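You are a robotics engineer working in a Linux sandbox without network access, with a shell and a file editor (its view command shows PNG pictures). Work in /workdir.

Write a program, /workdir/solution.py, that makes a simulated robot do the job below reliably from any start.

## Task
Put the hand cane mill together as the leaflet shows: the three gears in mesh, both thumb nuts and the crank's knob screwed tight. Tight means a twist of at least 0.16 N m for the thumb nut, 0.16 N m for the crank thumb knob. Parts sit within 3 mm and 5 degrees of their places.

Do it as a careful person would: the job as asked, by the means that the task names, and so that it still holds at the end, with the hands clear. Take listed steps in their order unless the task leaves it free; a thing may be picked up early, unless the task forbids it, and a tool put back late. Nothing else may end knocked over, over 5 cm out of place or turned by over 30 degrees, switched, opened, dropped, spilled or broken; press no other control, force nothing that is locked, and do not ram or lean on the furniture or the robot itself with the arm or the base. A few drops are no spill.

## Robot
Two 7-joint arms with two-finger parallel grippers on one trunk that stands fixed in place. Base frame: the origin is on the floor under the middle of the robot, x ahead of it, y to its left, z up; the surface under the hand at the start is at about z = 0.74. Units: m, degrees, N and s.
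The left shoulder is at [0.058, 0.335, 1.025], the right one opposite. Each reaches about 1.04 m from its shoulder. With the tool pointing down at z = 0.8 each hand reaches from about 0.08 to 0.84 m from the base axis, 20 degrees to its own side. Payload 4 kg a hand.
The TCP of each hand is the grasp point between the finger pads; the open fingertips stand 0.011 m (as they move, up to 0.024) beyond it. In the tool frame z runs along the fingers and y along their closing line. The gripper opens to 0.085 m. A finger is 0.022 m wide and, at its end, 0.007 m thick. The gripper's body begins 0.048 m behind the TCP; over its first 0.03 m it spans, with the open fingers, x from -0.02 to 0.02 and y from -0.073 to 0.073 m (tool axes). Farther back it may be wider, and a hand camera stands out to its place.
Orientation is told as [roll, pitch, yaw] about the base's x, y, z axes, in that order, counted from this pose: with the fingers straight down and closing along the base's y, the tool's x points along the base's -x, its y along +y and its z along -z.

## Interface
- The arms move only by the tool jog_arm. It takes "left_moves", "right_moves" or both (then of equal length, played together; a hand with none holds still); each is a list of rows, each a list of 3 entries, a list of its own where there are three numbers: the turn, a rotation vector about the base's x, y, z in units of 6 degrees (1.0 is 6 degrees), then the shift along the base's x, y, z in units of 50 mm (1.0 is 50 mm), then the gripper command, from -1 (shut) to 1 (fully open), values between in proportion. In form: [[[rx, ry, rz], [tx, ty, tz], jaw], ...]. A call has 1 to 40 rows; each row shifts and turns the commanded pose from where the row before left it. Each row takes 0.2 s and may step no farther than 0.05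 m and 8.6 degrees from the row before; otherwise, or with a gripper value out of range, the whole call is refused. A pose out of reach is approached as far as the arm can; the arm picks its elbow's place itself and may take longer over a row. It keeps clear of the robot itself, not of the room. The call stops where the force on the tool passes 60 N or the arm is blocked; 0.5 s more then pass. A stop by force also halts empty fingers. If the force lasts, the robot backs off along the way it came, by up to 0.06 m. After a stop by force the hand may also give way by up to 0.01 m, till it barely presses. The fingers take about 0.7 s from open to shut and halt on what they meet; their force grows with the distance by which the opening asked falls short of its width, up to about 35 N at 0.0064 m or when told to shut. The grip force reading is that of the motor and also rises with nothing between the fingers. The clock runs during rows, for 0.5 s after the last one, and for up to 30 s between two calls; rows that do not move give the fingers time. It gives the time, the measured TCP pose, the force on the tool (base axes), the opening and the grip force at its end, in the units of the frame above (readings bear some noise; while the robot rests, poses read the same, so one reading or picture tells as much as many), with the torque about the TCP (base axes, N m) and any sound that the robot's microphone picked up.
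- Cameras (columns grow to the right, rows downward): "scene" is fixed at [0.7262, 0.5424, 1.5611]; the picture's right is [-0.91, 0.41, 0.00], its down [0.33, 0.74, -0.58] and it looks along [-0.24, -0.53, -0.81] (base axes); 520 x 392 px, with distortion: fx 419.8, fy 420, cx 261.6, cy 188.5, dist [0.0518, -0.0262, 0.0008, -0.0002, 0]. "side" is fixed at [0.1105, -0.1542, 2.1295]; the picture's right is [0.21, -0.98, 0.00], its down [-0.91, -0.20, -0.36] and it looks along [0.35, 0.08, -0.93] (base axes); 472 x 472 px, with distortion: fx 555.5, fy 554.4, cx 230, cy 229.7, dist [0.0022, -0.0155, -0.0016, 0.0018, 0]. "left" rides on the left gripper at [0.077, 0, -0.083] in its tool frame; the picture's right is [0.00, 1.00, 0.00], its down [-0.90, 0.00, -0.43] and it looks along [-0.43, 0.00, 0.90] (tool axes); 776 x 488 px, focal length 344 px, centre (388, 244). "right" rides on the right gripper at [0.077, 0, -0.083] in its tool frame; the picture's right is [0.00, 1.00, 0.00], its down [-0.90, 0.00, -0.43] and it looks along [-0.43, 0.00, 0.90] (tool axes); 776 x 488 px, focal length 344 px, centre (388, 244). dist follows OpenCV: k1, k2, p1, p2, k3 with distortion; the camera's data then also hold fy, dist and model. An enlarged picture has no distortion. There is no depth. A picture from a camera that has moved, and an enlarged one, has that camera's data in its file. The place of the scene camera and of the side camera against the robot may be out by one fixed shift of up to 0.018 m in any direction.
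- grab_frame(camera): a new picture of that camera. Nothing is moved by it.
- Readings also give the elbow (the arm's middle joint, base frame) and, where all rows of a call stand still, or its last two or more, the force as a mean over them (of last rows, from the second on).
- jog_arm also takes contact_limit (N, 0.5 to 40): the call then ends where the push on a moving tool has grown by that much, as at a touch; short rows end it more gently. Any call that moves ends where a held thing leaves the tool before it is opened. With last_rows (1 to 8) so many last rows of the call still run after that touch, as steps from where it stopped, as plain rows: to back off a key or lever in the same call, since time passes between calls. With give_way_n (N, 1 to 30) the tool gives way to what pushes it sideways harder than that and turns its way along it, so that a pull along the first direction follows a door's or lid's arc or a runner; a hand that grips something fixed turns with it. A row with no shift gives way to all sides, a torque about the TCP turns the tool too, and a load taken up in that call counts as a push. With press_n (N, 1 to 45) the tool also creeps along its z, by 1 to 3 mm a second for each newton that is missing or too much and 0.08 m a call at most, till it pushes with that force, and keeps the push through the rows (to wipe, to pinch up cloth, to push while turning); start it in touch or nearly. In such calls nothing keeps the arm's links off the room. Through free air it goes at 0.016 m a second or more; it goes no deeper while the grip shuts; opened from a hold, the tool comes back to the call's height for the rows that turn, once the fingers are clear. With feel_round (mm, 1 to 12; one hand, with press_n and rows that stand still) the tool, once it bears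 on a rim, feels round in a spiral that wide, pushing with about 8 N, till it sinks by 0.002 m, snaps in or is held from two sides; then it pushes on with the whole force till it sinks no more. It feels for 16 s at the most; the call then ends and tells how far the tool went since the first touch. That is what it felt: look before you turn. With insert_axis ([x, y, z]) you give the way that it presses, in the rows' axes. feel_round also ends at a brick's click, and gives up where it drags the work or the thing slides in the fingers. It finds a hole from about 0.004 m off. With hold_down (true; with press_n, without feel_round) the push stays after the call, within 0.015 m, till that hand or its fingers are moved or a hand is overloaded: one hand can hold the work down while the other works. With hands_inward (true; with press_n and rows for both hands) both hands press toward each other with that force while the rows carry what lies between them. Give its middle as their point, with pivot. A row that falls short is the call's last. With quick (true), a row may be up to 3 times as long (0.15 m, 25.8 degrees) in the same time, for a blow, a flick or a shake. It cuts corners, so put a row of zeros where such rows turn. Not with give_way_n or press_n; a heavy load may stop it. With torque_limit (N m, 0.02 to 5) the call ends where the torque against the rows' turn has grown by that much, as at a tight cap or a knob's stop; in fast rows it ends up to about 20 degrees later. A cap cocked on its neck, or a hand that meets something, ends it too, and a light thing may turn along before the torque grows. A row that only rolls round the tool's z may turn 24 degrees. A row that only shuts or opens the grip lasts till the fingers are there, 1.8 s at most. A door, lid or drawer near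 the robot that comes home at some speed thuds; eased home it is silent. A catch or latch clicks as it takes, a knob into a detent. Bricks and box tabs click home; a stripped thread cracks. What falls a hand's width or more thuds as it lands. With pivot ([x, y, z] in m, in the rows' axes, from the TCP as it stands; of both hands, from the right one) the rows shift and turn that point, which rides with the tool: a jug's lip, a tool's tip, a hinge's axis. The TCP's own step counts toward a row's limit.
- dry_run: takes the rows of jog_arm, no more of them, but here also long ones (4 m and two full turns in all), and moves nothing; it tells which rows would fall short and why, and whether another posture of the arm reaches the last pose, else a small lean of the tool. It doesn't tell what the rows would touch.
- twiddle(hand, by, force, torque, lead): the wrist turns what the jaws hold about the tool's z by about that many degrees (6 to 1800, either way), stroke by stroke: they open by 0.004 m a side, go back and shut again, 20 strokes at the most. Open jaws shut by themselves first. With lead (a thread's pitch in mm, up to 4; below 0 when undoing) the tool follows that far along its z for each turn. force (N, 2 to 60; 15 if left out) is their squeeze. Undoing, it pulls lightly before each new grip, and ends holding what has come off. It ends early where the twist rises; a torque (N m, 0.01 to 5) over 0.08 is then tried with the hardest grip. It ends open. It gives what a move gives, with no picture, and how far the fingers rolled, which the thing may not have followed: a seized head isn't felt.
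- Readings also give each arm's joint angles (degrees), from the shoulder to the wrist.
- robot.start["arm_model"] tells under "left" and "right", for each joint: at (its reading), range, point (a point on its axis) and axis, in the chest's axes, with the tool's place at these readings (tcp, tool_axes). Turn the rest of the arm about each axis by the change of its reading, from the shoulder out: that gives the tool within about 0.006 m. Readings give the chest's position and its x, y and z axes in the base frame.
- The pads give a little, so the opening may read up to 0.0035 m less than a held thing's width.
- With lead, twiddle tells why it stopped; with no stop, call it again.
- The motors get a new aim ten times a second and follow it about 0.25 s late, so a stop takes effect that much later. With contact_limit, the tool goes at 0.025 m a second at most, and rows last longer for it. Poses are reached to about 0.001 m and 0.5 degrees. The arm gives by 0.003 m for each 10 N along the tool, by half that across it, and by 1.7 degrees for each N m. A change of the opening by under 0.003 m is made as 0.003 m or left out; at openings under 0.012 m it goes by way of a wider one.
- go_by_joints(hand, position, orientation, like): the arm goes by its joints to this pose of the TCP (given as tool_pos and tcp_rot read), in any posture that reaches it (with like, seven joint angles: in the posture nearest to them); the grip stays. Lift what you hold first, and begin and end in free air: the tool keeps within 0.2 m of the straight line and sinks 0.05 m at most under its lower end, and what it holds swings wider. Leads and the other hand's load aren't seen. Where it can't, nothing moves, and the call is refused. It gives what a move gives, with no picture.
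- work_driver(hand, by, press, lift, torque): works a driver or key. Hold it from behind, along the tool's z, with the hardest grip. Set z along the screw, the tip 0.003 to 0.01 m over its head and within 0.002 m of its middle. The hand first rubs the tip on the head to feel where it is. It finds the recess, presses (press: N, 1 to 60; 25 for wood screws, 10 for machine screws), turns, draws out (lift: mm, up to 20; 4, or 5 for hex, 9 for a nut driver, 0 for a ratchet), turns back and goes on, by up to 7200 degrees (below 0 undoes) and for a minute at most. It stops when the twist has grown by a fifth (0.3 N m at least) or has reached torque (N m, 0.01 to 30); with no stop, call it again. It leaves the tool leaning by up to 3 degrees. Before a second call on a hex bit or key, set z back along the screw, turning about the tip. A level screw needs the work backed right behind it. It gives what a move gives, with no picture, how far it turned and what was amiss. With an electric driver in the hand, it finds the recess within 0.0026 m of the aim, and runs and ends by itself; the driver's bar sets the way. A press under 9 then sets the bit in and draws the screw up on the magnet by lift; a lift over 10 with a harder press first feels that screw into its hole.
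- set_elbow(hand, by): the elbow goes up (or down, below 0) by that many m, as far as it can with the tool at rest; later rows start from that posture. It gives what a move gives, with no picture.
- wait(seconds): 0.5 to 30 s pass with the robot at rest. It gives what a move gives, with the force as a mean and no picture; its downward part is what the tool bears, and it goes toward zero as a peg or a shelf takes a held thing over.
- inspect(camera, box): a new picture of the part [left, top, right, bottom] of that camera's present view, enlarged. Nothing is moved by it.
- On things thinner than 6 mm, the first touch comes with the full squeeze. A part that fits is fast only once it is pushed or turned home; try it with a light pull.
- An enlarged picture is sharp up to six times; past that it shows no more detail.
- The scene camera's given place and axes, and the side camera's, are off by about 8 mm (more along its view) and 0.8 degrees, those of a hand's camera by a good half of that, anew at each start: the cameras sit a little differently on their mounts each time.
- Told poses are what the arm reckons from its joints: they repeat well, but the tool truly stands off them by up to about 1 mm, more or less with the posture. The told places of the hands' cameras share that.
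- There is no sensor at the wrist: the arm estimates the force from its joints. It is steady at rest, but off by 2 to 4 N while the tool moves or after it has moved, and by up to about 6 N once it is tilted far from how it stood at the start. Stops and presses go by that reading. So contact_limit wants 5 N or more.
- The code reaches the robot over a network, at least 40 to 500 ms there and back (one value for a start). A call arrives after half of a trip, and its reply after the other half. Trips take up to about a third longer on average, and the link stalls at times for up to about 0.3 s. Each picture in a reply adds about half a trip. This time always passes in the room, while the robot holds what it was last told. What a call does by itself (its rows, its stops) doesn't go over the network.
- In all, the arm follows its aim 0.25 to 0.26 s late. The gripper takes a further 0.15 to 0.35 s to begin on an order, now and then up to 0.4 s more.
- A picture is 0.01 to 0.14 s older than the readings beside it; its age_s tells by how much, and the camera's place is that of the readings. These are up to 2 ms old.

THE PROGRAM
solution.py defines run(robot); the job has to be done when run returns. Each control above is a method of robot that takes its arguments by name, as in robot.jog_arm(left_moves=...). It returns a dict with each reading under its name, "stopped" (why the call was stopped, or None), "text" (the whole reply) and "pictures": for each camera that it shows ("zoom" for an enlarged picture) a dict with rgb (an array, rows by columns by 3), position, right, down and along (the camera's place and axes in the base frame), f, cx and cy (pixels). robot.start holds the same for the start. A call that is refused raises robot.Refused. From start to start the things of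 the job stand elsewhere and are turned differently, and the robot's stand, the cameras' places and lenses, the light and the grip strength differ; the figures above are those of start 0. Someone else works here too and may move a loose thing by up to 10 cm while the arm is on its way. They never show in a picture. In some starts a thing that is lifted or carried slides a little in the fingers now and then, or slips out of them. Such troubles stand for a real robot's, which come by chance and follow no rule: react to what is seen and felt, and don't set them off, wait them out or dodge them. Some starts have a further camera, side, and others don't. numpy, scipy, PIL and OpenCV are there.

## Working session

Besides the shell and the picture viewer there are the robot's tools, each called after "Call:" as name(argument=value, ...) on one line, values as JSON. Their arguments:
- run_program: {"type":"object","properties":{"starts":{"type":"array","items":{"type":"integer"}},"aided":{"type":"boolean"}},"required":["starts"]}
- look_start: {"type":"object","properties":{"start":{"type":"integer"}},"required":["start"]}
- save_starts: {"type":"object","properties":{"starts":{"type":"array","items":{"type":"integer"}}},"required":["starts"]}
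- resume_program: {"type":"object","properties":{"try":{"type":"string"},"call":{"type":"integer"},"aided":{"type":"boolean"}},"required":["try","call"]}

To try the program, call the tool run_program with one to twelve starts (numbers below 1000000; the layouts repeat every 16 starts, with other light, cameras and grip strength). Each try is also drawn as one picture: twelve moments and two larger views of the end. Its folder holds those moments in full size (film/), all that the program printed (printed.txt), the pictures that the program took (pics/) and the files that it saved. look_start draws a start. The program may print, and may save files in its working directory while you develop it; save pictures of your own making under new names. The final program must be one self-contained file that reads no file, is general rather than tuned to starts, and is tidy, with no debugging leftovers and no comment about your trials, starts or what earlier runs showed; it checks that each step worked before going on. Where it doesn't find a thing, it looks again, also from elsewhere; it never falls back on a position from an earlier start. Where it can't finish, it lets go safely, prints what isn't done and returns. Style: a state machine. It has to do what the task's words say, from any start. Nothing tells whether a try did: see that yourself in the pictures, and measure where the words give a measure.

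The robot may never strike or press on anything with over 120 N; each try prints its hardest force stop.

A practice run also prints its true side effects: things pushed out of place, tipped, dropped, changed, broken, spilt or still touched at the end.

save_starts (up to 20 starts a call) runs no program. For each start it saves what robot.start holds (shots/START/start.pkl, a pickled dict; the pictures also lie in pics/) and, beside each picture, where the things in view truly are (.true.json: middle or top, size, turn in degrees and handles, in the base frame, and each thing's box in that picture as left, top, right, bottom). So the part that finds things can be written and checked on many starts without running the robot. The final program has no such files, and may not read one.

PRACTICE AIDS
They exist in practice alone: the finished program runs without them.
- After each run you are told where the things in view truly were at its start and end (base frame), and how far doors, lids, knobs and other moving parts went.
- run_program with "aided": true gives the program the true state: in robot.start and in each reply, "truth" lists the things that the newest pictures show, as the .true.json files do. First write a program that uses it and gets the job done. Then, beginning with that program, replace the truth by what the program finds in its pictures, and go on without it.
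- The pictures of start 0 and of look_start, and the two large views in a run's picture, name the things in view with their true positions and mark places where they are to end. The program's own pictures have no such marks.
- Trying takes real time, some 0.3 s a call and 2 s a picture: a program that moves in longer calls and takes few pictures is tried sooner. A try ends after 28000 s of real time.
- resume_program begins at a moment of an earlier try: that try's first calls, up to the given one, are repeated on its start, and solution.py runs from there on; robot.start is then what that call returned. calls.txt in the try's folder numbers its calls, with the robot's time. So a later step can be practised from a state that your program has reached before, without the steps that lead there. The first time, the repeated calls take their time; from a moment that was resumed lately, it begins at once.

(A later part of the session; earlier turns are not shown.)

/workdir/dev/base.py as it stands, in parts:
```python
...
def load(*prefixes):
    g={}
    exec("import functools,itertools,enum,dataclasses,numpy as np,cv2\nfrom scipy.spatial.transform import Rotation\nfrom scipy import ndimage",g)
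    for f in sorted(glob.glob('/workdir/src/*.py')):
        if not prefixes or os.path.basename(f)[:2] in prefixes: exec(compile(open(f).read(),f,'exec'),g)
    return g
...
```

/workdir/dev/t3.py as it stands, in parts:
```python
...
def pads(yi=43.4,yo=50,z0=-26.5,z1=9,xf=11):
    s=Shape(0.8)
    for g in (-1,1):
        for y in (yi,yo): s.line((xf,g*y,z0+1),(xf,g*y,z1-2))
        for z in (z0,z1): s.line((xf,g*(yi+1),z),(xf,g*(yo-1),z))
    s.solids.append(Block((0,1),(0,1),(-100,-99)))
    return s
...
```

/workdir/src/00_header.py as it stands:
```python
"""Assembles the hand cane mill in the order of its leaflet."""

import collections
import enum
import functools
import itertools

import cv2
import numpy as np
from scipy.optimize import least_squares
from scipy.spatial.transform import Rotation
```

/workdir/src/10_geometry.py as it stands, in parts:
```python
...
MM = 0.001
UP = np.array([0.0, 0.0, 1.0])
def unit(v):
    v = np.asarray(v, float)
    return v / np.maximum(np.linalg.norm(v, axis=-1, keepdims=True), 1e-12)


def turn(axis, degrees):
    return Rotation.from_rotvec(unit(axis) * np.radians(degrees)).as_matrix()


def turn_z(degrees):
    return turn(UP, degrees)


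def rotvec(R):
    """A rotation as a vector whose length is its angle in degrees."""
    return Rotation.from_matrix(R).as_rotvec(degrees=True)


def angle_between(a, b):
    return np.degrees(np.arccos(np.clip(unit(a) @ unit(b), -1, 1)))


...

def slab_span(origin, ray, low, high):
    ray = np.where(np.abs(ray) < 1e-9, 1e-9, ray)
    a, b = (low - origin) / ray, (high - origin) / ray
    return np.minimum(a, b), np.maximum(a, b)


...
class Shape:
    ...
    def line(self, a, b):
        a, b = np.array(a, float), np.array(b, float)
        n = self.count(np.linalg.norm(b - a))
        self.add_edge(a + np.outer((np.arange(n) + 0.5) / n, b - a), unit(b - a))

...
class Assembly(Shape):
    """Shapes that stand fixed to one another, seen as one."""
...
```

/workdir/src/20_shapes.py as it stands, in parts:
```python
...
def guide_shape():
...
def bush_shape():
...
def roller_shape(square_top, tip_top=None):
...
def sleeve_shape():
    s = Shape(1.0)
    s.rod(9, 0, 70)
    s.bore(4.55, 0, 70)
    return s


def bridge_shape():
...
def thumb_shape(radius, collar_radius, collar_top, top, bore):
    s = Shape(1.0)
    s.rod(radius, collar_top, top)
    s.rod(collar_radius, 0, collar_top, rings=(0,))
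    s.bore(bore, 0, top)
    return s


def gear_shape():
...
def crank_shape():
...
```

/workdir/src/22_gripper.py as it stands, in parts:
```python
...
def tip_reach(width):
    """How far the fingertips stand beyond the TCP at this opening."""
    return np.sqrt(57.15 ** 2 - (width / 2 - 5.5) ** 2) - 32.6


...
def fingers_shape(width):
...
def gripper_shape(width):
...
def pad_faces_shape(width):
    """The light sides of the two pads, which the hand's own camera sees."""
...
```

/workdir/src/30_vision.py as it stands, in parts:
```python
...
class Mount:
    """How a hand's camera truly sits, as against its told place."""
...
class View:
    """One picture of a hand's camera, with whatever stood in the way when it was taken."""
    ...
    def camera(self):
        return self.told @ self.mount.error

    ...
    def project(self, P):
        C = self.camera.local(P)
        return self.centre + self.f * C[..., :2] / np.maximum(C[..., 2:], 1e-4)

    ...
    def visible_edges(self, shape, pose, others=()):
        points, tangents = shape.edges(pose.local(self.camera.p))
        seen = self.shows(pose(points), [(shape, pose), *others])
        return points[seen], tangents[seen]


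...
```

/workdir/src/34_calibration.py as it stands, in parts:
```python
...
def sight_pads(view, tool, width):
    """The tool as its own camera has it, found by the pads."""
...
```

```bash
cd /workdir; python3 - <<'EOF'
p='/workdir/src/10_geometry.py'; s=open(p).read()
a=s.index('def angle_between'); b=s.index('def slab_span')
s=s[:a]+'''def dot(a, b):
    return (a * b).sum(-1)


def angle_between(a, b):
    return np.degrees(np.arccos(np.clip(dot(unit(a), unit(b)), -1, 1)))


def shortest_turn(a, b):
    """The smallest rotation that takes direction a to direction b."""
    axis = np.cross(a, b)
    if np.linalg.norm(axis) < 1e-9:
        axis = np.cross(a, [1, 0.3, 0.1])
    return turn(axis, angle_between(a, b))


def wrap(angle, period=360.0):
    return (angle + period / 2) % period - period / 2


class Pose:
    """A rigid transform, or a stack of them: axes as the columns of R, origin at p."""

    def __init__(self, p=(0, 0, 0), R=None):
        self.p = np.array(p, float)
        self.R = np.eye(3) if R is None else np.array(R, float)

    @staticmethod
    def stack(poses):
        return Pose([pose.p for pose in poses], [pose.R for pose in poses])

    def __getitem__(self, index):
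        return Pose(self.p[index], self.R[index])

    def __matmul__(self, other):
        return Pose((self.R @ other.p[..., None])[..., 0] + self.p, self.R @ other.R)

    def __call__(self, points):
        return np.asarray(points) @ self.R.T + self.p

    def local(self, points):
        return (np.asarray(points) - self.p) @ self.R

    def inverse(self):
        R = np.swapaxes(self.R, -1, -2)
        return Pose(-(R @ self.p[..., None])[..., 0], R)

    def shifted(self, by):
        return Pose(self.p + by, self.R)

    def raised(self, by):
        return self.shifted(UP * by)

    def backed(self, by):
        """Drawn back along its own z."""
        return self.shifted(-self.axis * by)

    def turned(self, R, about):
        return Pose(R @ (self.p - about) + about, R @ self.R)

    def spun(self, degrees):
        """Turned about its own z."""
        return Pose(self.p, self.R @ turn_z(degrees))

    def gap(self, other):
        """Distance in m and angle in degrees to another pose."""
        return np.linalg.norm(other.p - self.p), np.linalg.norm(rotvec(other.R @ self.R.T))

    @property
    def axis(self):
        return self.R[..., 2]

    @property
    def yaw(self):
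        return np.degrees(np.arctan2(self.R[1, 0], self.R[0, 0]))

    @property
    def tilt(self):
        return angle_between(self.axis, UP)


def at_mm(x=0.0, y=0.0, z=0.0, yaw=0.0):
    return Pose(np.array([x, y, z]) * MM, turn_z(yaw))


'''+s[b:]
open(p,'w').write(s)
EOF
cat > src/24_kinds.py <<'EOF'
# ---------------------------------------------------------------- kinds of part and the leaflet's steps

Grip = collections.namedtuple("Grip", "tool hold width cost")
ALL_ROUND = range(0, 360, 15)
ANY_PITCH = sorted({sign * pitch for sign in (-1, 1)
                    for pitch in (0, 5, 10, 15, 22, 30, 38, 45, 60, 75, 90, 105, 120, 135, 150, 165, 180)})[1:]
SMALL_PITCH = (0, -5, 5, -10, 10, -20, 20)
SIDE_ROOM = 5
LETTING_GO = 3


def grips(point, width, depth, spins=ALL_ROUND, pitches=ANY_PITCH, rolls=(0,), cost=0):
    """Ways to pinch a part at a point, with the fingertips reaching past it by depth (mm).

    A rolled grip meets the faces askew, and the part then rights itself between the pads.
    """
    found, point = [], np.array(point) * MM
    for spin, pitch, roll in itertools.product(spins, pitches, rolls):
        R = turn_z(spin) @ turn((0, 1, 0), pitch) @ DOWN
        square = Pose(point + R[:, 2] * (depth - tip_reach(width)) * MM, R)
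        tool = square.turned(turn(R[:, 0], roll), point).shifted(R[:, 2] * abs(roll) * width * MM / 115)
        found.append(Grip(tool, square.inverse(), width, cost + 2 * abs(roll)))
    return found


class Kind:
    """One kind of part.

    period: the turn about its axis after which it looks the same (0 for a round part)
    drop: from how far above its seat (mm) it may be let go
    margin: how far the hands keep away from it while it lies about (mm)
    """

    def __init__(self, name, shape, count, grips, period=0, drop=0, margin=2.5, heavy=False):
        self.name, self.shape, self.count, self.grips = name, shape, count, grips
        self.period, self.drop, self.margin, self.heavy = period, drop, margin, heavy
        self.tools = Pose.stack([grip.tool for grip in grips])
        self.holds = Pose.stack([grip.hold for grip in grips])
        self.costs = np.array([grip.cost for grip in grips], float)

    @functools.lru_cache(maxsize=None)
    def admits(self, index):
        """Whether the part leaves the opened gripper room to come to this grip."""
        grip = self.grips[index]
        skin = gripper_shape(grip.width + 2 * SIDE_ROOM).skin
        if any(self.shape.distance(grip.tool.backed(d * MM)(skin)).min() < MM for d in (0, 20)):
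            return False
        return self.shape.distance(grip.hold.inverse()(gripper_shape(grip.width).skin)).min() > -0.7 * MM


def roller_grips(square_middle):
    return (grips((0, 0, square_middle), 10, 7, range(0, 360, 90), cost=4)
            + grips((0, 0, 84), 14, 5) + grips((0, 0, 47), 44, 12, cost=6))


GUIDE = Kind("cane guide", guide_shape(), 1, period=180, drop=2,
             grips=grips((0, 0, 53), 6, 8, (0, 180)) + grips((0, 0, 48), 32, 8, (90, 270), cost=6)
             + grips((0, 0, 31), 32, 2, (90, 270), cost=15) + grips((0, 0, 11), 6, 8, (0, 180), cost=15))
BUSH = Kind("bronze bush", bush_shape(), 3, drop=5,
            grips=grips((0, 0, 15.5), 28, 6) + grips((0, 0, 15.5), 28, 2.5, cost=5)
            + grips((0, 0, 5.5), 20, 3.5, cost=8))
SHORT_ROLLER = Kind("short roller", roller_shape(110), 2, roller_grips(100), 90, 3, 5, heavy=True)
LONG_ROLLER = Kind("long roller", roller_shape(122.5, 134), 1, roller_grips(110), 90, 3, 5, heavy=True)
SLEEVE = Kind("spacer sleeve", sleeve_shape(), 2, drop=12, margin=4,
              grips=grips((0, 0, 58), 18, 9) + grips((0, 0, 35), 18, 7, cost=6)
              + grips((0, 0, 12), 18, 9, cost=6))
BRIDGE = Kind("mill bridge", bridge_shape(), 1, period=360, drop=6,
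              grips=grips((0, 0, 5), 58, 4.5, (90, 270), SMALL_PITCH, (0, -4, 4, -8, 8)))
NUT = Kind("thumb nut", thumb_shape(14.8, 8, 4, 14, 4.3), 2,
           grips=grips((0, 0, 9), 30, 6) + grips((0, 0, 9), 30, 2, cost=8))
GEAR = Kind("brass gear", gear_shape(), 3, period=90, drop=3,
            grips=grips((0, 0, 16), 22, 4.5) + grips((0, 0, 16), 22, 1, cost=8)
            + grips((0, 0, 5), 54, 4, range(0, 360, 30), cost=20))
CRANK = Kind("mill crank", crank_shape(), 1, period=360, drop=2,
             grips=grips((0, 0, 6), 24, 4.5, (90, 270), SMALL_PITCH, (0, -4, 4))
             + grips((0, 28, 7), 16, 4, (90, 270), cost=20))
KNOB = Kind("crank thumb knob", thumb_shape(15.15, 8.5, 6.5, 20, 3.4), 1,
            grips=grips((0, 0, 13), 30, 6) + grips((0, 0, 13), 30, 2, cost=8))
KINDS = (BRIDGE, CRANK, LONG_ROLLER, SHORT_ROLLER, GEAR, GUIDE, SLEEVE, BUSH, KNOB, NUT)

# seat: the part's place on the base; entry: how far above it (mm) the part first meets the mill;
# period: the turn about its axis after which the seat is the same (0 where any turn will do).
Step = collections.namedtuple("Step", "kind seat entry period")

STEPS = (
    [Step(GUIDE, SLOT, 10, 180)]
    + [Step(BUSH, at_mm(*at, -11.5), 11.5, 0) for at in HOLES]
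    + [Step(kind, at_mm(*at, -8), 16, 0) for kind, at in zip((SHORT_ROLLER, SHORT_ROLLER, LONG_ROLLER), HOLES)]
    + [Step(SLEEVE, at_mm(*at, 0), 98, 0) for at in STUDS]
    + [Step(BRIDGE, at_mm(0, 0, 70), 56, 360)]
    + [Step(NUT, at_mm(*at, 80), 18, 0) for at in STUDS]
    + [Step(GEAR, at_mm(*at, 82), entry, 90) for at, entry in zip(HOLES[::-1], (44, 20, 20))]
    + [Step(CRANK, at_mm(*HOLES[2], 104), 22, 360), Step(KNOB, at_mm(*HOLES[2], 116), 10, 0)]
)


EOF
cat > src/40_scene.py <<'EOF'
# ---------------------------------------------------------------- what stands where

FAR = 30 * MM


class Thing:
    """A shape at its place; the hands keep margin (mm) away from it."""

    def __init__(self, shape, pose, margin):
        self.shape, self.pose, self.margin = shape, pose, margin * MM

    @property
    def middle(self):
        return self.pose(self.shape.middle)

    def distance(self, P):
        """The least distance of the points from this thing, counted up to FAR."""
        hull = self.pose(self.shape.hull)
        P = P[P[:, 2] < hull[:, 2].max() + FAR]
        P = P[((P > hull.min(0) - FAR) & (P < hull.max(0) + FAR)).all(1)]
        return min(self.shape.distance(self.pose.local(P)).min(), FAR) if len(P) else FAR


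class Part(Thing):
    def __init__(self, kind, pose):
        super().__init__(kind.shape, pose, kind.margin)
        self.kind, self.step = kind, None


def crowding(P, things):
    """A cost for how near the points come to the things; infinite within a thing's margin."""
    cost = 0.0
    for thing in things:
        margins = thing.distance(P) / thing.margin
        if margins < 1:
            return np.inf
        cost += 8 * max(0.0, 3 - margins) ** 2 / 2
    return cost


class Scene:
    """The base with its board and table, the parts, and whatever else is in the way."""

    def __init__(self, base):
        self.base = base
        self.table, self.board = Thing(TABLE, base, 0.7), Thing(BOARD, base, 0.7)
        self.fixed = [self.table, self.board, Thing(BASE, base, 1.0), Thing(FIXTURES, base, 1.0)]
        self.clutter, self.parts = [], []

    def things(self, *without):
        return [thing for thing in self.fixed + self.clutter + self.parts if thing not in without]

    def loose(self, kind):
        return [part for part in self.parts if part.kind is kind and part.step is None]

    def seated(self):
        return [part for part in self.parts if part.step is not None]

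    def mill(self):
        """The base with all that sits on it, in the base's frame."""
        return Assembly([(BASE, Pose())]
                        + [(part.shape, self.base.inverse() @ part.pose) for part in self.seated()])

    def occluders(self, *without):
        return [(thing.shape, thing.pose) for thing in self.things(self.table, self.board, *without)]


EOF
cat > src/42_arm.py <<'EOF'
# ---------------------------------------------------------------- the arms

class Trouble(Exception):
    """A step did not go as it should."""


class Link:
    """The robot, with its latest readings."""

    def __init__(self, robot):
        self.robot, self.reading = robot, dict(robot.start)

    def call(self, control, **arguments):
        try:
            reply = getattr(self.robot, control)(**arguments)
        except self.robot.Refused as refusal:
            raise Trouble(f"{control} was refused: {refusal}")
        self.reading.update(reply)
        DEV.called(control, arguments, reply)  #DEV
        return reply


def between(start, goal, shares, extra_roll=0):
    """Poses on the straight way to goal: the tool's axis swings over while the tool rolls about it."""
    swing = shortest_turn(start.axis, goal.axis)
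    roll = Pose(R=(swing @ start.R).T @ goal.R).yaw + extra_roll
    swings = Rotation.from_rotvec(np.outer(shares, rotvec(swing)), degrees=True).as_matrix()
    rolls = Rotation.from_rotvec(np.outer(shares, UP * roll), degrees=True).as_matrix()
    return Pose(start.p + np.outer(shares, goal.p - start.p), swings @ start.R @ rolls)


def leg(start, goal, shift=0.045, degrees=8.0, extra_roll=0, eased=True):
    """The poses of a straight move, no farther apart than shift and degrees."""
    probe = between(start, goal, [0.0, 0.1], extra_roll)
    distance, angle = (10 * value for value in probe[0].gap(probe[1]))
    count = int(np.ceil(max(distance / shift, angle / degrees, 1e-3) * (1.55 if eased else 1)))
    shares = np.arange(1, count + 1) / count
    path = between(start, goal, shares * shares * (3 - 2 * shares) if eased else shares, extra_roll)
    return [path[k] for k in range(count)]


class Arm:
    """One arm with its gripper and its camera."""

    def __init__(self, link, name):
        self.link, self.name, self.side = link, name, 1 if name == "left" else -1
        start, model = link.reading, link.reading["arm_model"][name]
        chest = Pose(start["chest position"], np.transpose(start["chest axes"]))
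        shoulder, elbow, wrist, tcp = chest([*model["point"][1::2], model["tcp"]])
        self.shoulder = shoulder
        self.upper, self.fore, self.hand = np.linalg.norm(np.diff([shoulder, elbow, wrist, tcp], axis=0), axis=1)
        self.mount = Mount()
        self.lens = View(start["pictures"][name], self.mount)
        self.eye = self.pose.inverse() @ self.lens.told
        self.opening, self.load, self.hold, self.other = FULL_OPENING, None, None, None

    def read(self, what):
        return np.array(self.link.reading[f"{self.name}_{what}"], float)

    @property
    def pose(self):
        R = Rotation.from_euler("xyz", self.read("tcp_rot"), degrees=True).as_matrix()
        return Pose(self.read("tool_pos"), R @ DOWN)

    @property
    def width(self):
        return int(np.clip(np.round(self.read("gripper_width") / MM), 0, FULL_OPENING))

    @property
    def body(self):
        return Thing(gripper_shape(self.width), self.pose, 2.5)

    # ---- reach

    def posture(self, tool):
        """With the elbow up and out: the reach to spare (m), and the wrist's swivel, bend and roll."""
        reach = tool.p - tool.axis * self.hand - self.shoulder
        length, along = np.linalg.norm(reach, axis=-1, keepdims=True), unit(reach)
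        outward = np.array([0, 0.6 * self.side, 1])
        elbow_hinge = unit(np.cross(outward, along))
        cosine = np.clip((self.fore ** 2 + length ** 2 - self.upper ** 2) / (2 * self.fore * length), -1, 1)
        forearm = along * cosine - np.cross(along, elbow_hinge) * np.sqrt(1 - cosine ** 2)
        hinge = np.cross(forearm, tool.axis)
        roll = np.degrees(np.arctan2(-dot(hinge, tool.R[..., 0]), -dot(hinge, tool.R[..., 1])))
        return (self.upper + self.fore - length[..., 0], angle_between(hinge, elbow_hinge),
                angle_between(forearm, tool.axis), roll)

    def strain(self, tool):
        """A cost for how hard the arm finds these tool poses; infinite where it can't take them."""
        spare, swivel, bend, roll = self.posture(tool)
        cost = (40 * np.maximum(1 - spare / 0.035, 0) ** 2 + 0.03 * np.abs(roll)
                + 0.4 * np.maximum(np.abs(roll) - 100, 0) + np.maximum(35 - bend, 0)
                + np.maximum(bend - 103, 0) + 0.3 * np.maximum(swivel - 80, 0))
        able = ((spare > 0.004) & (spare < 0.42) & (np.abs(roll) < 152) & (swivel < 125)
                & (bend > 18) & (bend < 113))
        return np.where(able, cost, np.inf)

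    def unwinding(self, start, goal):
        """The full turns of roll to add on the way to goal, so that the wrist stays in its range."""
        rolls = self.posture(between(start, goal, np.linspace(0, 1, 25)))[3]
        first = rolls[0] + 360 * np.round((self.side * self.read("joint angles")[6] - rolls[0]) / 360)
        return 360 * np.round((rolls[-1] - first - wrap(np.diff(rolls)).sum()) / 360)

    # ---- moving

    def rows(self, poses):
        jaw = float(2 * self.opening / FULL_OPENING - 1)
        return [[(rotvec(b.R @ a.R.T) / 6).tolist(), ((b.p - a.p) / 0.05).tolist(), jaw]
                for a, b in zip([self.pose] + poses, poses)]

    def can_follow(self, poses):
        stride = int(np.ceil(len(poses) / 39))
        reply = self.link.call("dry_run", **{f"{self.name}_moves": self.rows(poses[::-stride][::-1])})
        return not any("fall short" in key for key in reply)

    def play(self, poses, **options):
        """Run through the poses, and return why the arm stopped, if it did."""
        for k in range(0, len(poses), 40):
            moves = {f"{self.name}_moves": self.rows(poses[k:k + 40])}
            stopped = self.link.call("jog_arm", **moves, **options)["stopped"]
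            if self.load:
                self.load.pose = self.pose @ self.hold
            if stopped:
                return stopped
        return None

    def follow(self, poses):
        stopped = self.play(poses)
        if stopped:
            raise Trouble(f"the {self.name} arm was stopped: {stopped}")

    def move(self, goal, shift=0.03):
        self.follow(leg(self.pose, goal, shift))

    def settle(self, goal):
        """Go to a pose nearby as exactly as the arm can."""
        for _ in range(3):
            distance, angle = self.pose.gap(goal)
            if distance < 0.2 * MM and angle < 0.2:
                break
            self.move(goal, 0.01)

    def feel(self, goal, newtons):
        """Move straight toward goal, and tell whether a touch ended the move."""
        return bool(self.play(leg(self.pose, goal, 0.005, 3.0, eased=False), contact_limit=newtons))

    def set_jaws(self, opening):
        self.opening = min(opening, FULL_OPENING)
        self.play([self.pose])

    # ---- looking

    def look(self, centre=None, radius=None):
        """A picture of the hand's camera: all of it, or enlarged about a ball."""
        blockers = [(fingers_shape(self.width), self.pose), (self.other.body.shape, self.other.pose)]
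        if centre is None:
            picture = self.link.call("grab_frame", camera=self.name)["pictures"][self.name]
            return View(picture, self.mount, blockers)
        lens = self.lens
        x, y, depth = (self.pose @ self.eye @ self.mount.error).local(centre)
        depth = max(depth, 0.03)
        share = np.clip(2 * lens.f * radius * np.hypot(depth, y) / depth ** 2 / lens.size[1], 1 / 6, 1)
        size = lens.size * share
        corner = np.clip(lens.centre + lens.f * np.array([x, y]) / depth - size / 2, 0, lens.size - size)
        box = [float(value) for value in (*corner, *(corner + size))]
        return View(self.link.call("inspect", camera=self.name, box=box)["pictures"]["zoom"],
                    self.mount, blockers)


EOF
cat > src/44_planning.py <<'EOF'
# ---------------------------------------------------------------- planning moves and grips

STANDOFF = 80 * MM
HOVER = 12 * MM
PASSING_COST = 45

Placing = collections.namedtuple("Placing", "cost tool drop")
Taking = collections.namedtuple("Taking", "cost arm part grip")
Meeting = collections.namedtuple("Meeting", "cost grip pose")
NOWHERE = Placing(np.inf, None, 0)


def swept(width, poses):
    return np.vstack([pose(gripper_shape(min(width, FULL_OPENING)).skin) for pose in poses])


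def lean_cost(tool):
    lean = angle_between(tool.axis, -UP)
    return np.where(lean < 70, 0.5 * lean + 1.5 * np.maximum(lean - 40, 0), np.inf)


def cheapest(bounds, evaluate, limit=np.inf, tries=400):
    """The best result of evaluate(index), trying the lowest bounds first while they can still win."""
    best = None
    for index in np.argsort(bounds)[:tries]:
        if bounds[index] >= limit:
            break
        result = evaluate(int(index))
        if result and result.cost < limit:
            best, limit = result, result.cost
    return best


def within_reach(arm, tool):
    """The tool pose, drawn level toward the shoulder as far as the reach asks for."""
    inward = unit((arm.shoulder - tool.p) * [1, 1, 0])
    for _ in range(40):
        if arm.posture(tool)[0] > 0.01:
            break
        tool = tool.shifted(0.005 * inward)
    return tool


def routes(scene, arm, goal):
    """Free ways to the goal, the lowest first: up, across and down again."""
    start, things = arm.pose, scene.things(arm.load) + [arm.other.body]
    skin = gripper_shape(arm.width).skin
    if arm.load:
        skin = np.vstack([skin, arm.hold(arm.load.shape.skin)])

    def room(a, b, extra_roll=0):
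        P = np.vstack([pose(skin) for pose in leg(a, b, 0.015, 6.0, extra_roll, eased=False)])
        return min(thing.distance(P) for thing in things)

    def via(tool, height):
        return within_reach(arm, tool.raised(max(height - tool.p[2], 0)))

    low, high = sorted((start.p[2], goal.p[2]))
    for height in [low, *np.arange(max(low + 0.02, high - 0.06), high + 0.3, 0.025)]:
        first, second = (start, goal) if height == low else (via(start, height), via(goal, height))
        extra_roll = arm.unwinding(first, second)
        if room(first, second, extra_roll) > 20 * MM and min(room(start, first), room(second, goal)) > 0:
            pace = (0.035, 7.0) if arm.load else (0.045, 8.0)
            yield leg(start, first, *pace) + leg(first, second, *pace, extra_roll) + leg(second, goal, *pace)


def travel(scene, arm, goal):
    distance, angle = arm.pose.gap(goal)
    if distance < 8 * MM and angle < 3:
        return arm.move(goal)
    for path in itertools.islice(routes(scene, arm, goal), 3):
        if arm.can_follow(path):
            return arm.follow(path)
    raise Trouble(f"the {arm.name} arm finds no way there")


def viewpoints(arm, target, distances, leans, aside=0.0):
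    """Tool poses that aim the camera at the target, with the lean of the line of sight."""
    cameras = []
    for distance, lean, heading, roll in itertools.product(distances, leans, range(0, 360, 30), range(0, 360, 30)):
        if lean > 0 or heading == 0:
            R = turn(turn_z(heading)[1], lean) @ DOWN @ turn_z(roll)
            cameras.append(Pose(target - R[:, 2] * distance, R @ turn((1, 0, 0), -aside)))
    return Pose.stack(cameras) @ arm.eye.inverse()


class Planner:
    """Finds the grips and tool poses that bring a part to its seat."""

    def __init__(self, scene, step, seat):
        self.scene, self.step, self.kind = scene, step, step.kind
        self.seats = Pose.stack([seat.spun(a) for a in range(0, 360, step.period or 15)])
        self.checked = {}

    # ---- placing

    def placing_strain(self, arm, tools):
        cost = lean_cost(tools) + np.maximum(arm.strain(tools), arm.strain(tools.raised(self.step.entry * MM + HOVER)))
        return cost + self.step_cost(tools)

    def step_cost(self, tools):
        if self.kind in (NUT, KNOB):
            return np.where(angle_between(tools.axis, -UP) < 11, 0, np.inf)
        return 0

    def placing_room(self, part, tool, width):
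        """The cost of the crowding at the seat, and from how high the part has to be let go."""
        key = width, tuple(np.round(tool.p * 2000)), tuple(np.round(tool.R[:, 1:].ravel() * 100))
        if key not in self.checked:
            options = []
            for drop in sorted({0, self.kind.drop / 2, self.kind.drop}):
                low = tool.raised(drop * MM)
                down = swept(width, [low.raised(h * self.step.entry * MM) for h in (0, 0.3, 0.6, 1)])
                away = swept(width + 2 * LETTING_GO, [low.backed(d * STANDOFF) for d in (0, 0.2, 0.5, 1)])
                options.append((crowding(np.vstack([down, away]), self.scene.things(part)) + drop, drop))
                if options[-1][0] < drop + 3:
                    break
            self.checked[key] = min(options)
        return self.checked[key]

    def placing(self, arm, part, hold, width, limit=np.inf, near=None):
        """The best way for this arm to seat the part as it holds it."""
        tools = self.seats @ hold.inverse()
        strains = self.placing_strain(arm, tools)
        if near is not None:
            strains = strains + 0.3 * angle_between(tools.R[..., 0], near.R[:, 0])

        def evaluate(k):
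            cost, drop = self.placing_room(part, tools[k], width)
            return Placing(strains[k] + cost, tools[k], drop * MM)

        return cheapest(strains, evaluate, limit) or NOWHERE

    def placing_bounds(self, arm):
        return self.placing_strain(arm, self.seats[:, None] @ self.kind.holds.inverse()).min(0)

    # ---- taking

    def taking_bounds(self, arm, part):
        tools = part.pose @ self.kind.tools
        strains = [arm.strain(pose) for pose in (tools, tools.backed(STANDOFF), tools.raised(30 * MM))]
        return self.kind.costs + lean_cost(tools) + np.max(strains, 0) + self.sag(part.pose @ self.kind.tools, part.pose)

    def sag(self, tools, poses):
        """A cost for how hard a heavy part's weight twists it about the closing line."""
        if not self.kind.heavy:
            return 0
        lever = (poses @ at_mm(z=47)).p - (tools @ at_mm(z=12)).p
        return 2500 * np.maximum(np.abs(dot(np.cross(lever, UP), tools.R[..., 1])) - 0.008, 0)

    def taking_room(self, part, index):
        if not self.kind.admits(index):
            return np.inf
        grip = self.kind.grips[index]
        tool = part.pose @ grip.tool
        toward = swept(grip.width + 2 * SIDE_ROOM, [tool.backed(d * STANDOFF) for d in (0, 0.2, 0.5, 1)])
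        up = swept(grip.width, [tool.raised(h * MM) for h in (0, 15, 35)])
        return crowding(np.vstack([toward, up]), self.scene.things(part))

    def direct(self, arm, part, limit):
        """The best grip with which this arm both takes and seats the part."""
        taking = self.taking_bounds(arm, part)

        def evaluate(k):
            grip = self.kind.grips[k]
            cost = taking[k] + self.placing(arm, part, grip.hold, grip.width, limit - taking[k]).cost
            return cost < limit and Taking(cost + self.taking_room(part, k), arm, part, grip)

        return cheapest(taking + self.placing_bounds(arm), evaluate, limit, 1500)

    # ---- passing a part from hand to hand

    def final_grips(self, arm, part):
        """The grips with which this arm can seat the part, with their costs, the best first."""
        if arm not in self.checked:
            bounds, found = self.kind.costs + self.placing_bounds(arm), []
            for k in np.argsort(bounds)[:min(np.isfinite(bounds).sum(), 500)]:
                grip = self.kind.grips[k]
                cost = grip.cost + self.placing(arm, part, grip.hold, grip.width).cost
                if np.isfinite(cost) and self.kind.admits(int(k)):
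                    found.append((cost, grip))
            self.checked[arm] = sorted(found, key=lambda entry: entry[0])
        return self.checked[arm]

    def meeting(self, giver, part, hold, width, limit=np.inf):
        """Where and how the other hand best takes the part from the giver."""
        held_by = Thing(gripper_shape(width), hold.inverse(), 2.0)
        opened = Thing(gripper_shape(min(width + 2 * LETTING_GO, FULL_OPENING)), hold.inverse(), 2.0)
        options = self.final_grips(giver.other, part)

        def evaluate(k):
            cost, grip = options[k]
            toward = swept(grip.width + 2 * SIDE_ROOM, [grip.tool.backed(d * STANDOFF) for d in (0, 0.3, 1)])
            cost += crowding(toward, [held_by])
            if cost < limit:
                cost += crowding(swept(grip.width, [grip.tool]), [opened])
            place = cost < limit and self.meeting_place(giver, part, hold, width, grip)
            return place and Meeting(cost + place.cost, grip, place.pose)

        return cheapest([cost for cost, _ in options], evaluate, limit)

    def meeting_place(self, giver, part, hold, width, grip):
        tools = meeting_tools(giver.side).shifted(self.scene.base.p * [1, 0, 1])
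        poses = tools @ hold
        takers = poses @ grip.tool
        costs = 100 * (tools.p[:, 2] - self.scene.base.p[2]) + self.sag(tools, poses) + self.sag(takers, poses)
        for arm, stack in ((giver, tools), (giver.other, takers)):
            costs = costs + np.maximum(arm.strain(stack), arm.strain(stack.backed(STANDOFF)))
            costs = costs + 0.5 * np.maximum(angle_between(stack.axis, -UP) - 75, 0)

        def evaluate(k):
            P = np.vstack([swept(w, [tool, tool.backed(STANDOFF)])
                           for w, tool in ((width, tools[k]), (grip.width + 2 * SIDE_ROOM, takers[k]))]
                          + [poses[k](part.shape.skin)])
            free = all(thing.distance(P) > 25 * MM for thing in self.scene.things(part))
            return free and Meeting(costs[k] - 10, grip, poses[k])

        return cheapest(costs - 10, evaluate, tries=40)

    def relayed(self, arm, part, limit):
        """The best grip with which this arm takes the part to pass it on."""
        options = self.final_grips(arm.other, part)
        if not options:
            return None
        taking, tried = self.taking_bounds(arm, part) + PASSING_COST, []

        def evaluate(k):
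            grip, cost = self.kind.grips[k], taking[k] + self.taking_room(part, k)
            if cost + options[0][0] >= limit or len(tried) > 12:
                return None
            tried.append(k)
            meeting = self.meeting(arm, part, grip.hold, grip.width, limit - cost)
            return meeting and Taking(cost + meeting.cost, arm, part, grip)

        return cheapest(taking + options[0][0] + 10, evaluate, limit)

    def best_taking(self, arms, parts):
        best = None
        for plan, part, arm in itertools.product((self.direct, self.relayed), parts, arms):
            best = plan(arm, part, best.cost if best else 400) or best
        return best


@functools.lru_cache(maxsize=None)
def meeting_tools(side):
    """Poses in which a hand may hold a part out to the other, before the base and above its top."""
    spots = list(itertools.product((-0.22, -0.15), (-0.08, 0.04), (0.11, 0.16, 0.22)))
    turns = [turn_z(side * heading) @ turn((1, 0, 0), -side * lean) @ DOWN @ turn_z(roll)
             for heading in (0, 30) for lean in range(0, 91, 15) for roll in range(0, 360, 30)]
    return Pose.stack([Pose(spot, R) for spot in spots for R in turns])


EOF
cat > dev/devlib.py <<'EOF'
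# ---- development aids
import pickle, time
class Dev:
    def __init__(s): s.f=None; s.n=0; s.t=0; s.calls=0; s.t0=time.process_time(); s.truth={}
    def log(s,*a):
        if s.f is None: s.f=open('log.txt','w')
        def f(x):
            if isinstance(x,(float,np.floating)): return '%.2f'%x
            if isinstance(x,np.ndarray): return '['+' '.join('%.2f'%v for v in x.ravel())+']'
            return str(x)
        s.f.write('%d %.0fs '%(s.calls,s.t)+' '.join(map(f,a))+'\n'); s.f.flush()
    def called(s,control,arguments,reply):
        s.calls+=1; s.t=reply.get('t',s.t)
        for t in reply.get('truth',[]): s.truth[t['name'],tuple(t['centre'])]=t
        if reply.get('stopped'): s.log('   stopped',control,str(reply['stopped'])[:200])
        if control=='dry_run' and any('fall short' in k for k in reply): s.log('   dry',reply['text'][:400].replace('\n',' | '))
    def show(s,tag,view,items,others=()):
        im=view.rgb.copy()
        for shape,pose in items:
            for u in view.project(pose(view.visible_edges(shape,pose,others)[0])):
                cv2.circle(im,(int(round(u[0]*8)),int(round(u[1]*8))),5,(255,0,255),-1,cv2.LINE_AA,3)
        cv2.putText(im,'%d %s'%(s.calls,tag),(4,22),0,.75,(255,255,0),2)
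        cv2.imwrite('o%04d_%s.jpg'%(s.calls,tag.replace(' ','_')),im[...,::-1],[1,85])
    def joints(s,arm):
        sp,sw,b,r=arm.posture(arm.pose); s.log('   joints',arm.name,arm.read('joint angles'),'model spare',sp*1000,'swivel',sw,'bend',b,'roll',r*arm.side)
DEV=Dev()


EOF
cat > dev/build.py <<'EOF'
import sys,glob,os
final='final' in sys.argv[1:]
out=''
for f in sorted(glob.glob('/workdir/src/*.py')):
    t=open(f).read()
    if final: t=''.join(l for l in t.splitlines(True) if not l.rstrip().endswith('#DEV'))
    out+=t
    if f.endswith('00_header.py') and not final: out+=open('/workdir/dev/devlib.py').read()
for a in sys.argv[1:]:
    if a.endswith('.py'): out+='\n\n'+open(a).read()
open('/workdir/solution.py','w').write(out.rstrip()+'\n'); compile(out,'solution.py','exec'); print(out.count('\n'),'lines')
EOF
cat > dev/x1.py <<'EOF'
def run(robot):
    link=Link(robot); L,Rr=Arm(link,'left'),Arm(link,'right'); L.other,Rr.other=Rr,L
    DEV.log(robot.start.keys())
    for arm,y in ((Rr,-.3),(L,.3)):
        goal=Pose([.6,y,.98],turn_z(180)@DOWN)
        e=arm.unwinding(arm.pose,goal); path=leg(arm.pose,goal,extra_roll=e)
        r=link.call('dry_run',**{arm.name+'_moves':arm.rows(path)}); DEV.log('dry',e,len(path),{k:v for k,v in r.items() if k not in('pictures','truth')})
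        arm.follow(path); DEV.log('err',(arm.pose.p-goal.p)*1000,arm.pose.gap(goal)[1]); DEV.joints(arm)
    arm=Rr; goal=Pose([.6,-.3,.98],turn_z(180)@DOWN)
    def raw(d,n=1,**k):
        r=link.call('jog_arm',right_moves=[[[0,0,0],[v/50 for v in d],1]]*n,**k); DEV.log('raw',d,n,(arm.pose.p-goal.p)*1000,rotvec(arm.pose.R@goal.R.T),arm.read('ft_force'))
    for k in range(3): raw((0,0,0))
    for k in range(8): raw((.2,0,0))
    for k in range(5): raw((-.3,.3,0))
    for k in range(3): raw((0,0,-.5))
    raw((0,0,0),4)
    for k in range(5):
        g=goal.shifted(np.random.RandomState(k).uniform(-3,3,3)*MM); arm.move(g,.01); a=(arm.pose.p-g.p)*1000; n=DEV.calls; arm.settle(g); DEV.log('settle',a,(arm.pose.p-g.p)*1000,DEV.calls-n)
    for p,yaw,pitch in (([.75,-.2,.9],180,0),([.78,-.3,.86],170,0),([.45,-.2,.9],120,0),([.45,-.5,.9],250,0),([.7,.1,.95],210,30),([.5,-.05,.95],270,80)):
        g=Pose(p,turn_z(yaw)@turn((0,1,0),pitch)@DOWN)
        if p[1]>-.1 and pitch==30: L.move(Pose([.4,.45,1.05],L.pose.R),.045)
        path=leg(arm.pose,g,extra_roll=arm.unwinding(arm.pose,g)); ok=arm.can_follow(path)
        if ok: arm.follow(path)
        DEV.log('go',p,yaw,pitch,ok,(arm.pose.p-g.p)*1000,arm.pose.gap(g)[1],arm.read('ft_force')); DEV.joints(arm)
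    for w in (55,16,0,40,85):
        arm.set_jaws(w); DEV.log('jaw',w,arm.read('gripper_width')*1000,arm.read('grip_force'))
    arm.set_jaws(55)
    v=arm.look(arm.pose([0.011,0,0]),.03); f=sight_pads(v,arm.pose,float(arm.read('gripper_width'))/MM); DEV.log('pads',f.support,arm.pose.local(f.pose.p)*1000,v.f,v.centre)
    DEV.show('pads',v,[(pad_faces_shape(55),f.pose)])
    v=arm.look(); f=sight_pads(v,arm.pose,float(arm.read('gripper_width'))/MM); DEV.log('pads',f.support,arm.pose.local(f.pose.p)*1000,v.f,v.centre)
    DEV.log(link.call('wait',seconds=.5)['text'])
EOF
python3 dev/build.py dev/x1.py; python3 -c "
import time;t=time.time()
exec(open('/workdir/solution.py').read()); print(time.time()-t,[len(k.grips) for k in KINDS],len(gripper_shape(30).skin))"
```

```text
1535 lines
1.088350772857666 [70, 106, 1664, 1664, 1920, 256, 2304, 2304, 1536, 1536] 2216
```

Call:
run_program(starts=[0], aided=true)

```text
start 0: the program ran to its end; ended at 110 s after 66 calls; force stops 0; side effects: none; picture: runs/007_start0/film.png
truly, at the start (base frame, m): bronze bush middle [0.491, 0.281, 0.75], turned 171.0 degrees; long roller middle [0.831, 0.286, 0.807], turned 102.0 degrees; brass gear middle [0.446, -0.266, 0.751], turned 167.0 degrees; bronze bush middle [0.536, 0.225, 0.758], turned 165.0 degrees; short roller middle [0.722, 0.149, 0.803], turned -92.0 degrees; brass gear middle [0.413, -0.378, 0.751], turned -174.0 degrees; bronze bush middle [0.589, 0.093, 0.758], turned 178.0 degrees; short roller middle [0.73, 0.084, 0.803], turned -178.0 degrees; brass gear middle [0.563, -0.481, 0.759], turned -90.0 degrees; cane guide middle [0.668, 0.07, 0.779], turned -90.0 degrees; mill bridge middle [0.768, -0.395, 0.761], turned -90.0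 degrees; spacer sleeve middle [0.779, 0.166, 0.783], turned -54.0 degrees; spacer sleeve middle [0.651, 0.131, 0.783], turned -176.0 degrees; mill crank middle [0.663, -0.349, 0.776], turned -90.0 degrees; thumb nut middle [0.526, 0.102, 0.755], turned 97.0 degrees; thumb nut middle [0.551, -0.291, 0.755], turned 53.0 degrees
truly, at the end (base frame, m): bronze bush middle [0.491, 0.281, 0.75], turned 171.0 degrees; long roller middle [0.831, 0.286, 0.807], turned 102.0 degrees; brass gear middle [0.446, -0.266, 0.751], turned 167.0 degrees; bronze bush middle [0.536, 0.225, 0.758], turned 165.0 degrees; short roller middle [0.722, 0.149, 0.803], turned -92.0 degrees; brass gear middle [0.413, -0.378, 0.751], turned -174.0 degrees; bronze bush middle [0.589, 0.093, 0.758], turned 178.0 degrees; short roller middle [0.73, 0.084, 0.803], turned -178.0 degrees; brass gear middle [0.563, -0.481, 0.759], turned -90.0 degrees; cane guide middle [0.668, 0.07, 0.779], turned -90.0 degrees; mill bridge middle [0.768, -0.395, 0.761], turned -90.0 degrees; spacer sleeve middle [0.779, 0.166, 0.783], turned -54.0 degrees; spacer sleeve middle [0.651, 0.131, 0.783], turned -176.0 degrees; mill crank middle [0.663, -0.349, 0.776], turned -90.0 degrees; thumb nut middle [0.526, 0.102, 0.755], turned 97.0 degrees; thumb nut middle [0.551, -0.291, 0.755], turned 53.0 degrees
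```

```bash
cd /workdir; cat runs/007_start0/log.txt | cut -c1-420
```

```text
0 0s dict_keys(['stopped', 'text', 't', 'left_tool_pos', 'left_tcp_rot', 'left_ft_force', 'left_moment', 'left_gripper_width', 'left_grip_force', 'left_joint angles', 'left_elbow', 'right_tool_pos', 'right_tcp_rot', 'right_ft_force', 'right_moment', 'right_gripper_width', 'right_grip_force', 'right_joint angles', 'right_elbow', 'chest position', 'chest axes', 'truth', 'pictures', 'arm_model'])
1 0s dry 360.00 35 {'stopped': None, 'text': 'every row is in reach', 'every row is in reach': ''}
2 8s err [0.10 -0.20 -0.70] 0.24
2 8s    joints right [0.50 34.60 -4.50 70.80 2.50 74.80 -4.70] model spare 131.49 swivel 29.80 bend 80.57 roll -24.76
3 8s dry -360.00 35 {'stopped': None, 'text': 'every row is in reach', 'every row is in reach': ''}
4 17s err [-0.30 0.10 0.20] 0.10
4 17s    joints left [-5.60 35.50 -16.00 70.40 9.50 75.40 -9.80] model spare 131.18 swivel 29.90 bend 80.65 roll -24.93
5 18s raw (0, 0, 0) 1 [0.10 -0.10 -0.50] [0.10 0.00 0.20] [1.30 -2.20 -0.90]
6 19s raw (0, 0, 0) 1 [0.10 -0.10 -0.50] [0.10 0.00 0.20] [1.40 -2.00 -0.70]
7 20s raw (0, 0, 0) 1 [0.10 -0.20 -0.50] [0.10 0.00 0.20] [1.40 -2.20 -0.90]
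8 21s raw (0.2, 0, 0) 1 [0.10 -0.20 -0.50] [0.10 0.00 0.20] [1.40 -2.10 -0.70]
9 22s raw (0.2, 0, 0) 1 [0.10 -0.20 -0.50] [0.10 0.00 0.20] [1.30 -2.00 -0.70]
10 24s raw (0.2, 0, 0) 1 [0.80 -0.80 -0.30] [0.10 0.00 0.20] [0.70 -2.00 -0.60]
11 25s raw (0.2, 0, 0) 1 [0.70 -0.80 -0.40] [0.10 0.00 0.20] [0.70 -2.20 -0.40]
12 26s raw (0.2, 0, 0) 1 [0.70 -0.70 -0.40] [0.10 0.00 0.20] [0.80 -2.10 -0.60]
13 27s raw (0.2, 0, 0) 1 [0.70 -0.70 -0.40] [0.10 0.00 0.20] [0.80 -2.20 -0.60]
14 28s raw (0.2, 0, 0) 1 [0.70 -0.70 -0.40] [0.10 0.00 0.20] [0.80 -2.10 -0.50]
15 29s raw (0.2, 0, 0) 1 [0.70 -0.70 -0.40] [0.10 0.00 0.20] [0.80 -2.20 -0.40]
16 30s raw (-0.3, 0.3, 0) 1 [0.70 -0.70 -0.40] [0.10 0.00 0.20] [0.80 -2.20 -0.50]
17 32s raw (-0.3, 0.3, 0) 1 [1.20 0.30 -0.40] [0.10 0.00 0.20] [0.60 -1.90 -0.10]
18 33s raw (-0.3, 0.3, 0) 1 [1.10 0.20 -0.50] [0.10 0.00 0.20] [0.80 -1.80 -0.10]
19 34s raw (-0.3, 0.3, 0) 1 [0.10 0.70 -0.50] [0.10 0.00 0.20] [1.10 -0.90 -0.80]
20 35s raw (-0.3, 0.3, 0) 1 [0.10 0.70 -0.60] [0.10 0.00 0.20] [1.00 -0.90 -0.80]
21 36s raw (0, 0, -0.5) 1 [0.10 0.70 -0.50] [0.10 0.00 0.20] [1.00 -1.10 -0.90]
22 38s raw (0, 0, -0.5) 1 [0.20 0.70 -1.50] [0.10 0.10 0.20] [1.40 -0.60 -0.90]
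23 39s raw (0, 0, -0.5) 1 [0.30 0.70 -1.40] [0.10 0.00 0.20] [1.40 -0.60 -0.90]
24 40s raw (0, 0, 0) 4 [0.30 0.70 -1.40] [0.10 0.00 0.20] [1.50 -0.60 -0.90]
28 45s settle [-0.69 0.61 -0.92] [0.51 -0.89 -0.32] 3
32 50s settle [-0.30 0.68 0.10] [-0.50 0.08 -0.60] 3
36 55s settle [-0.42 -0.16 -0.20] [-0.42 0.24 -0.70] 3
40 60s settle [0.90 -0.45 -0.05] [-0.20 -0.15 0.25] 3
44 64s settle [0.20 0.72 0.36] [-0.90 -0.08 -0.34] 3
46 67s go [0.75, -0.2, 0.9] 180 0 True [0.30 0.00 -0.20] 0.20 [1.00 0.10 -0.60]
46 67s    joints right [10.20 68.20 -2.40 16.80 2.20 95.20 -11.00] model spare 5.86 swivel 29.71 bend 97.60 roll -15.32
48 70s go [0.78, -0.3, 0.86] 170 0 True [0.30 1.00 0.30] 0.32 [0.80 -0.20 -1.00]
48 70s    joints right [2.30 75.80 -1.30 6.60 1.40 97.30 -12.60] model spare -0.07 swivel 31.35 bend 101.08 roll -12.97
50 75s go [0.45, -0.2, 0.9] 120 0 True [-0.10 -1.20 0.50] 0.00 [1.10 -1.50 -0.80]
50 75s    joints right [23.20 23.50 6.90 106.20 -3.50 50.50 -74.60] model spare 282.26 swivel 32.23 bend 58.22 roll -110.42
52 81s go [0.45, -0.5, 0.9] 250 0 True [0.40 0.20 0.10] 0.17 [0.70 0.20 0.30]
52 81s    joints right [-37.40 26.80 -19.40 102.80 11.00 52.10 83.00] model spare 272.39 swivel 35.95 bend 60.87 roll 58.25
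55 91s go [0.7, 0.1, 0.95] 210 30 True [-0.20 -0.10 1.00] 0.41 [-0.50 -1.40 -1.90]
55 91s    joints right [32.90 48.60 -4.20 57.00 7.50 44.90 -8.30] model spare 84.21 swivel 35.83 bend 49.79 roll -23.35
57 96s go [0.5, -0.05, 0.95] 270 80 True [0.10 -0.30 -1.20] 0.23 [0.00 -1.10 -4.10]
57 96s    joints right [-44.40 91.50 -84.90 106.50 15.90 27.90 80.40] model spare 293.88 swivel 67.93 bend 54.42 roll 150.46
58 98s jaw 55 55.20 [0.10]
59 100s jaw 16 16.40 [0.10]
60 101s jaw 0 0.00 [26.50]
61 103s jaw 40 40.00 [0.00]
62 105s jaw 85 85.30 [0.20]
64 106s pads 0.35 [-13.92 10.77 -5.04] 818.00 [375.70 57.90]
65 106s pads 0.34 [-13.92 10.73 -6.00] 343.50 [387.50 243.50]
66 110s t: 109.5
left_tool_pos: [0.3997, 0.4502, 1.0503]
left_tcp_rot: [0.0, 0.0, 179.9]
left_ft_force: [-0.9, 0.9, -0.2]
left_mean force: [-0.92, 0.88, -0.1]
left_moment: [-0.04, -0.06, 0.07]
left_gripper_width: 0.0853
left_grip_force: 0.0
left_joint angles: [-30.5, 8.3, -12.6, 97.0, 1.9, 74.9, 17.7]
left_elbow: [0.1079, 0.3649, 1.441]
right_tool_pos: [0.5, -0.0502, 0.9488]
right_tcp_rot: [-0.7, 80.0, -90.9]
right_ft_force: [0.2, -0.8, -4.2]
right_mean force: [0.12, -0.92, -4.16]
right_moment: [0.59, 0.14, 0.42]
right_gripper_width: 0.0552
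right_grip_force: 0.0
right_joint angles: [-44.4, 91.5, -84.9, 106.5, 15.9, 27.9, 80.4]
right_elbow: [0.353, -0.6331, 1.02]
chest position: [0.0002, 0.0001, 1.0248]
chest axes: [[1.0, 0.0, 0.0], [0.0, 1.0, 0.0], [0.0, 0.0, 1.0]]
```

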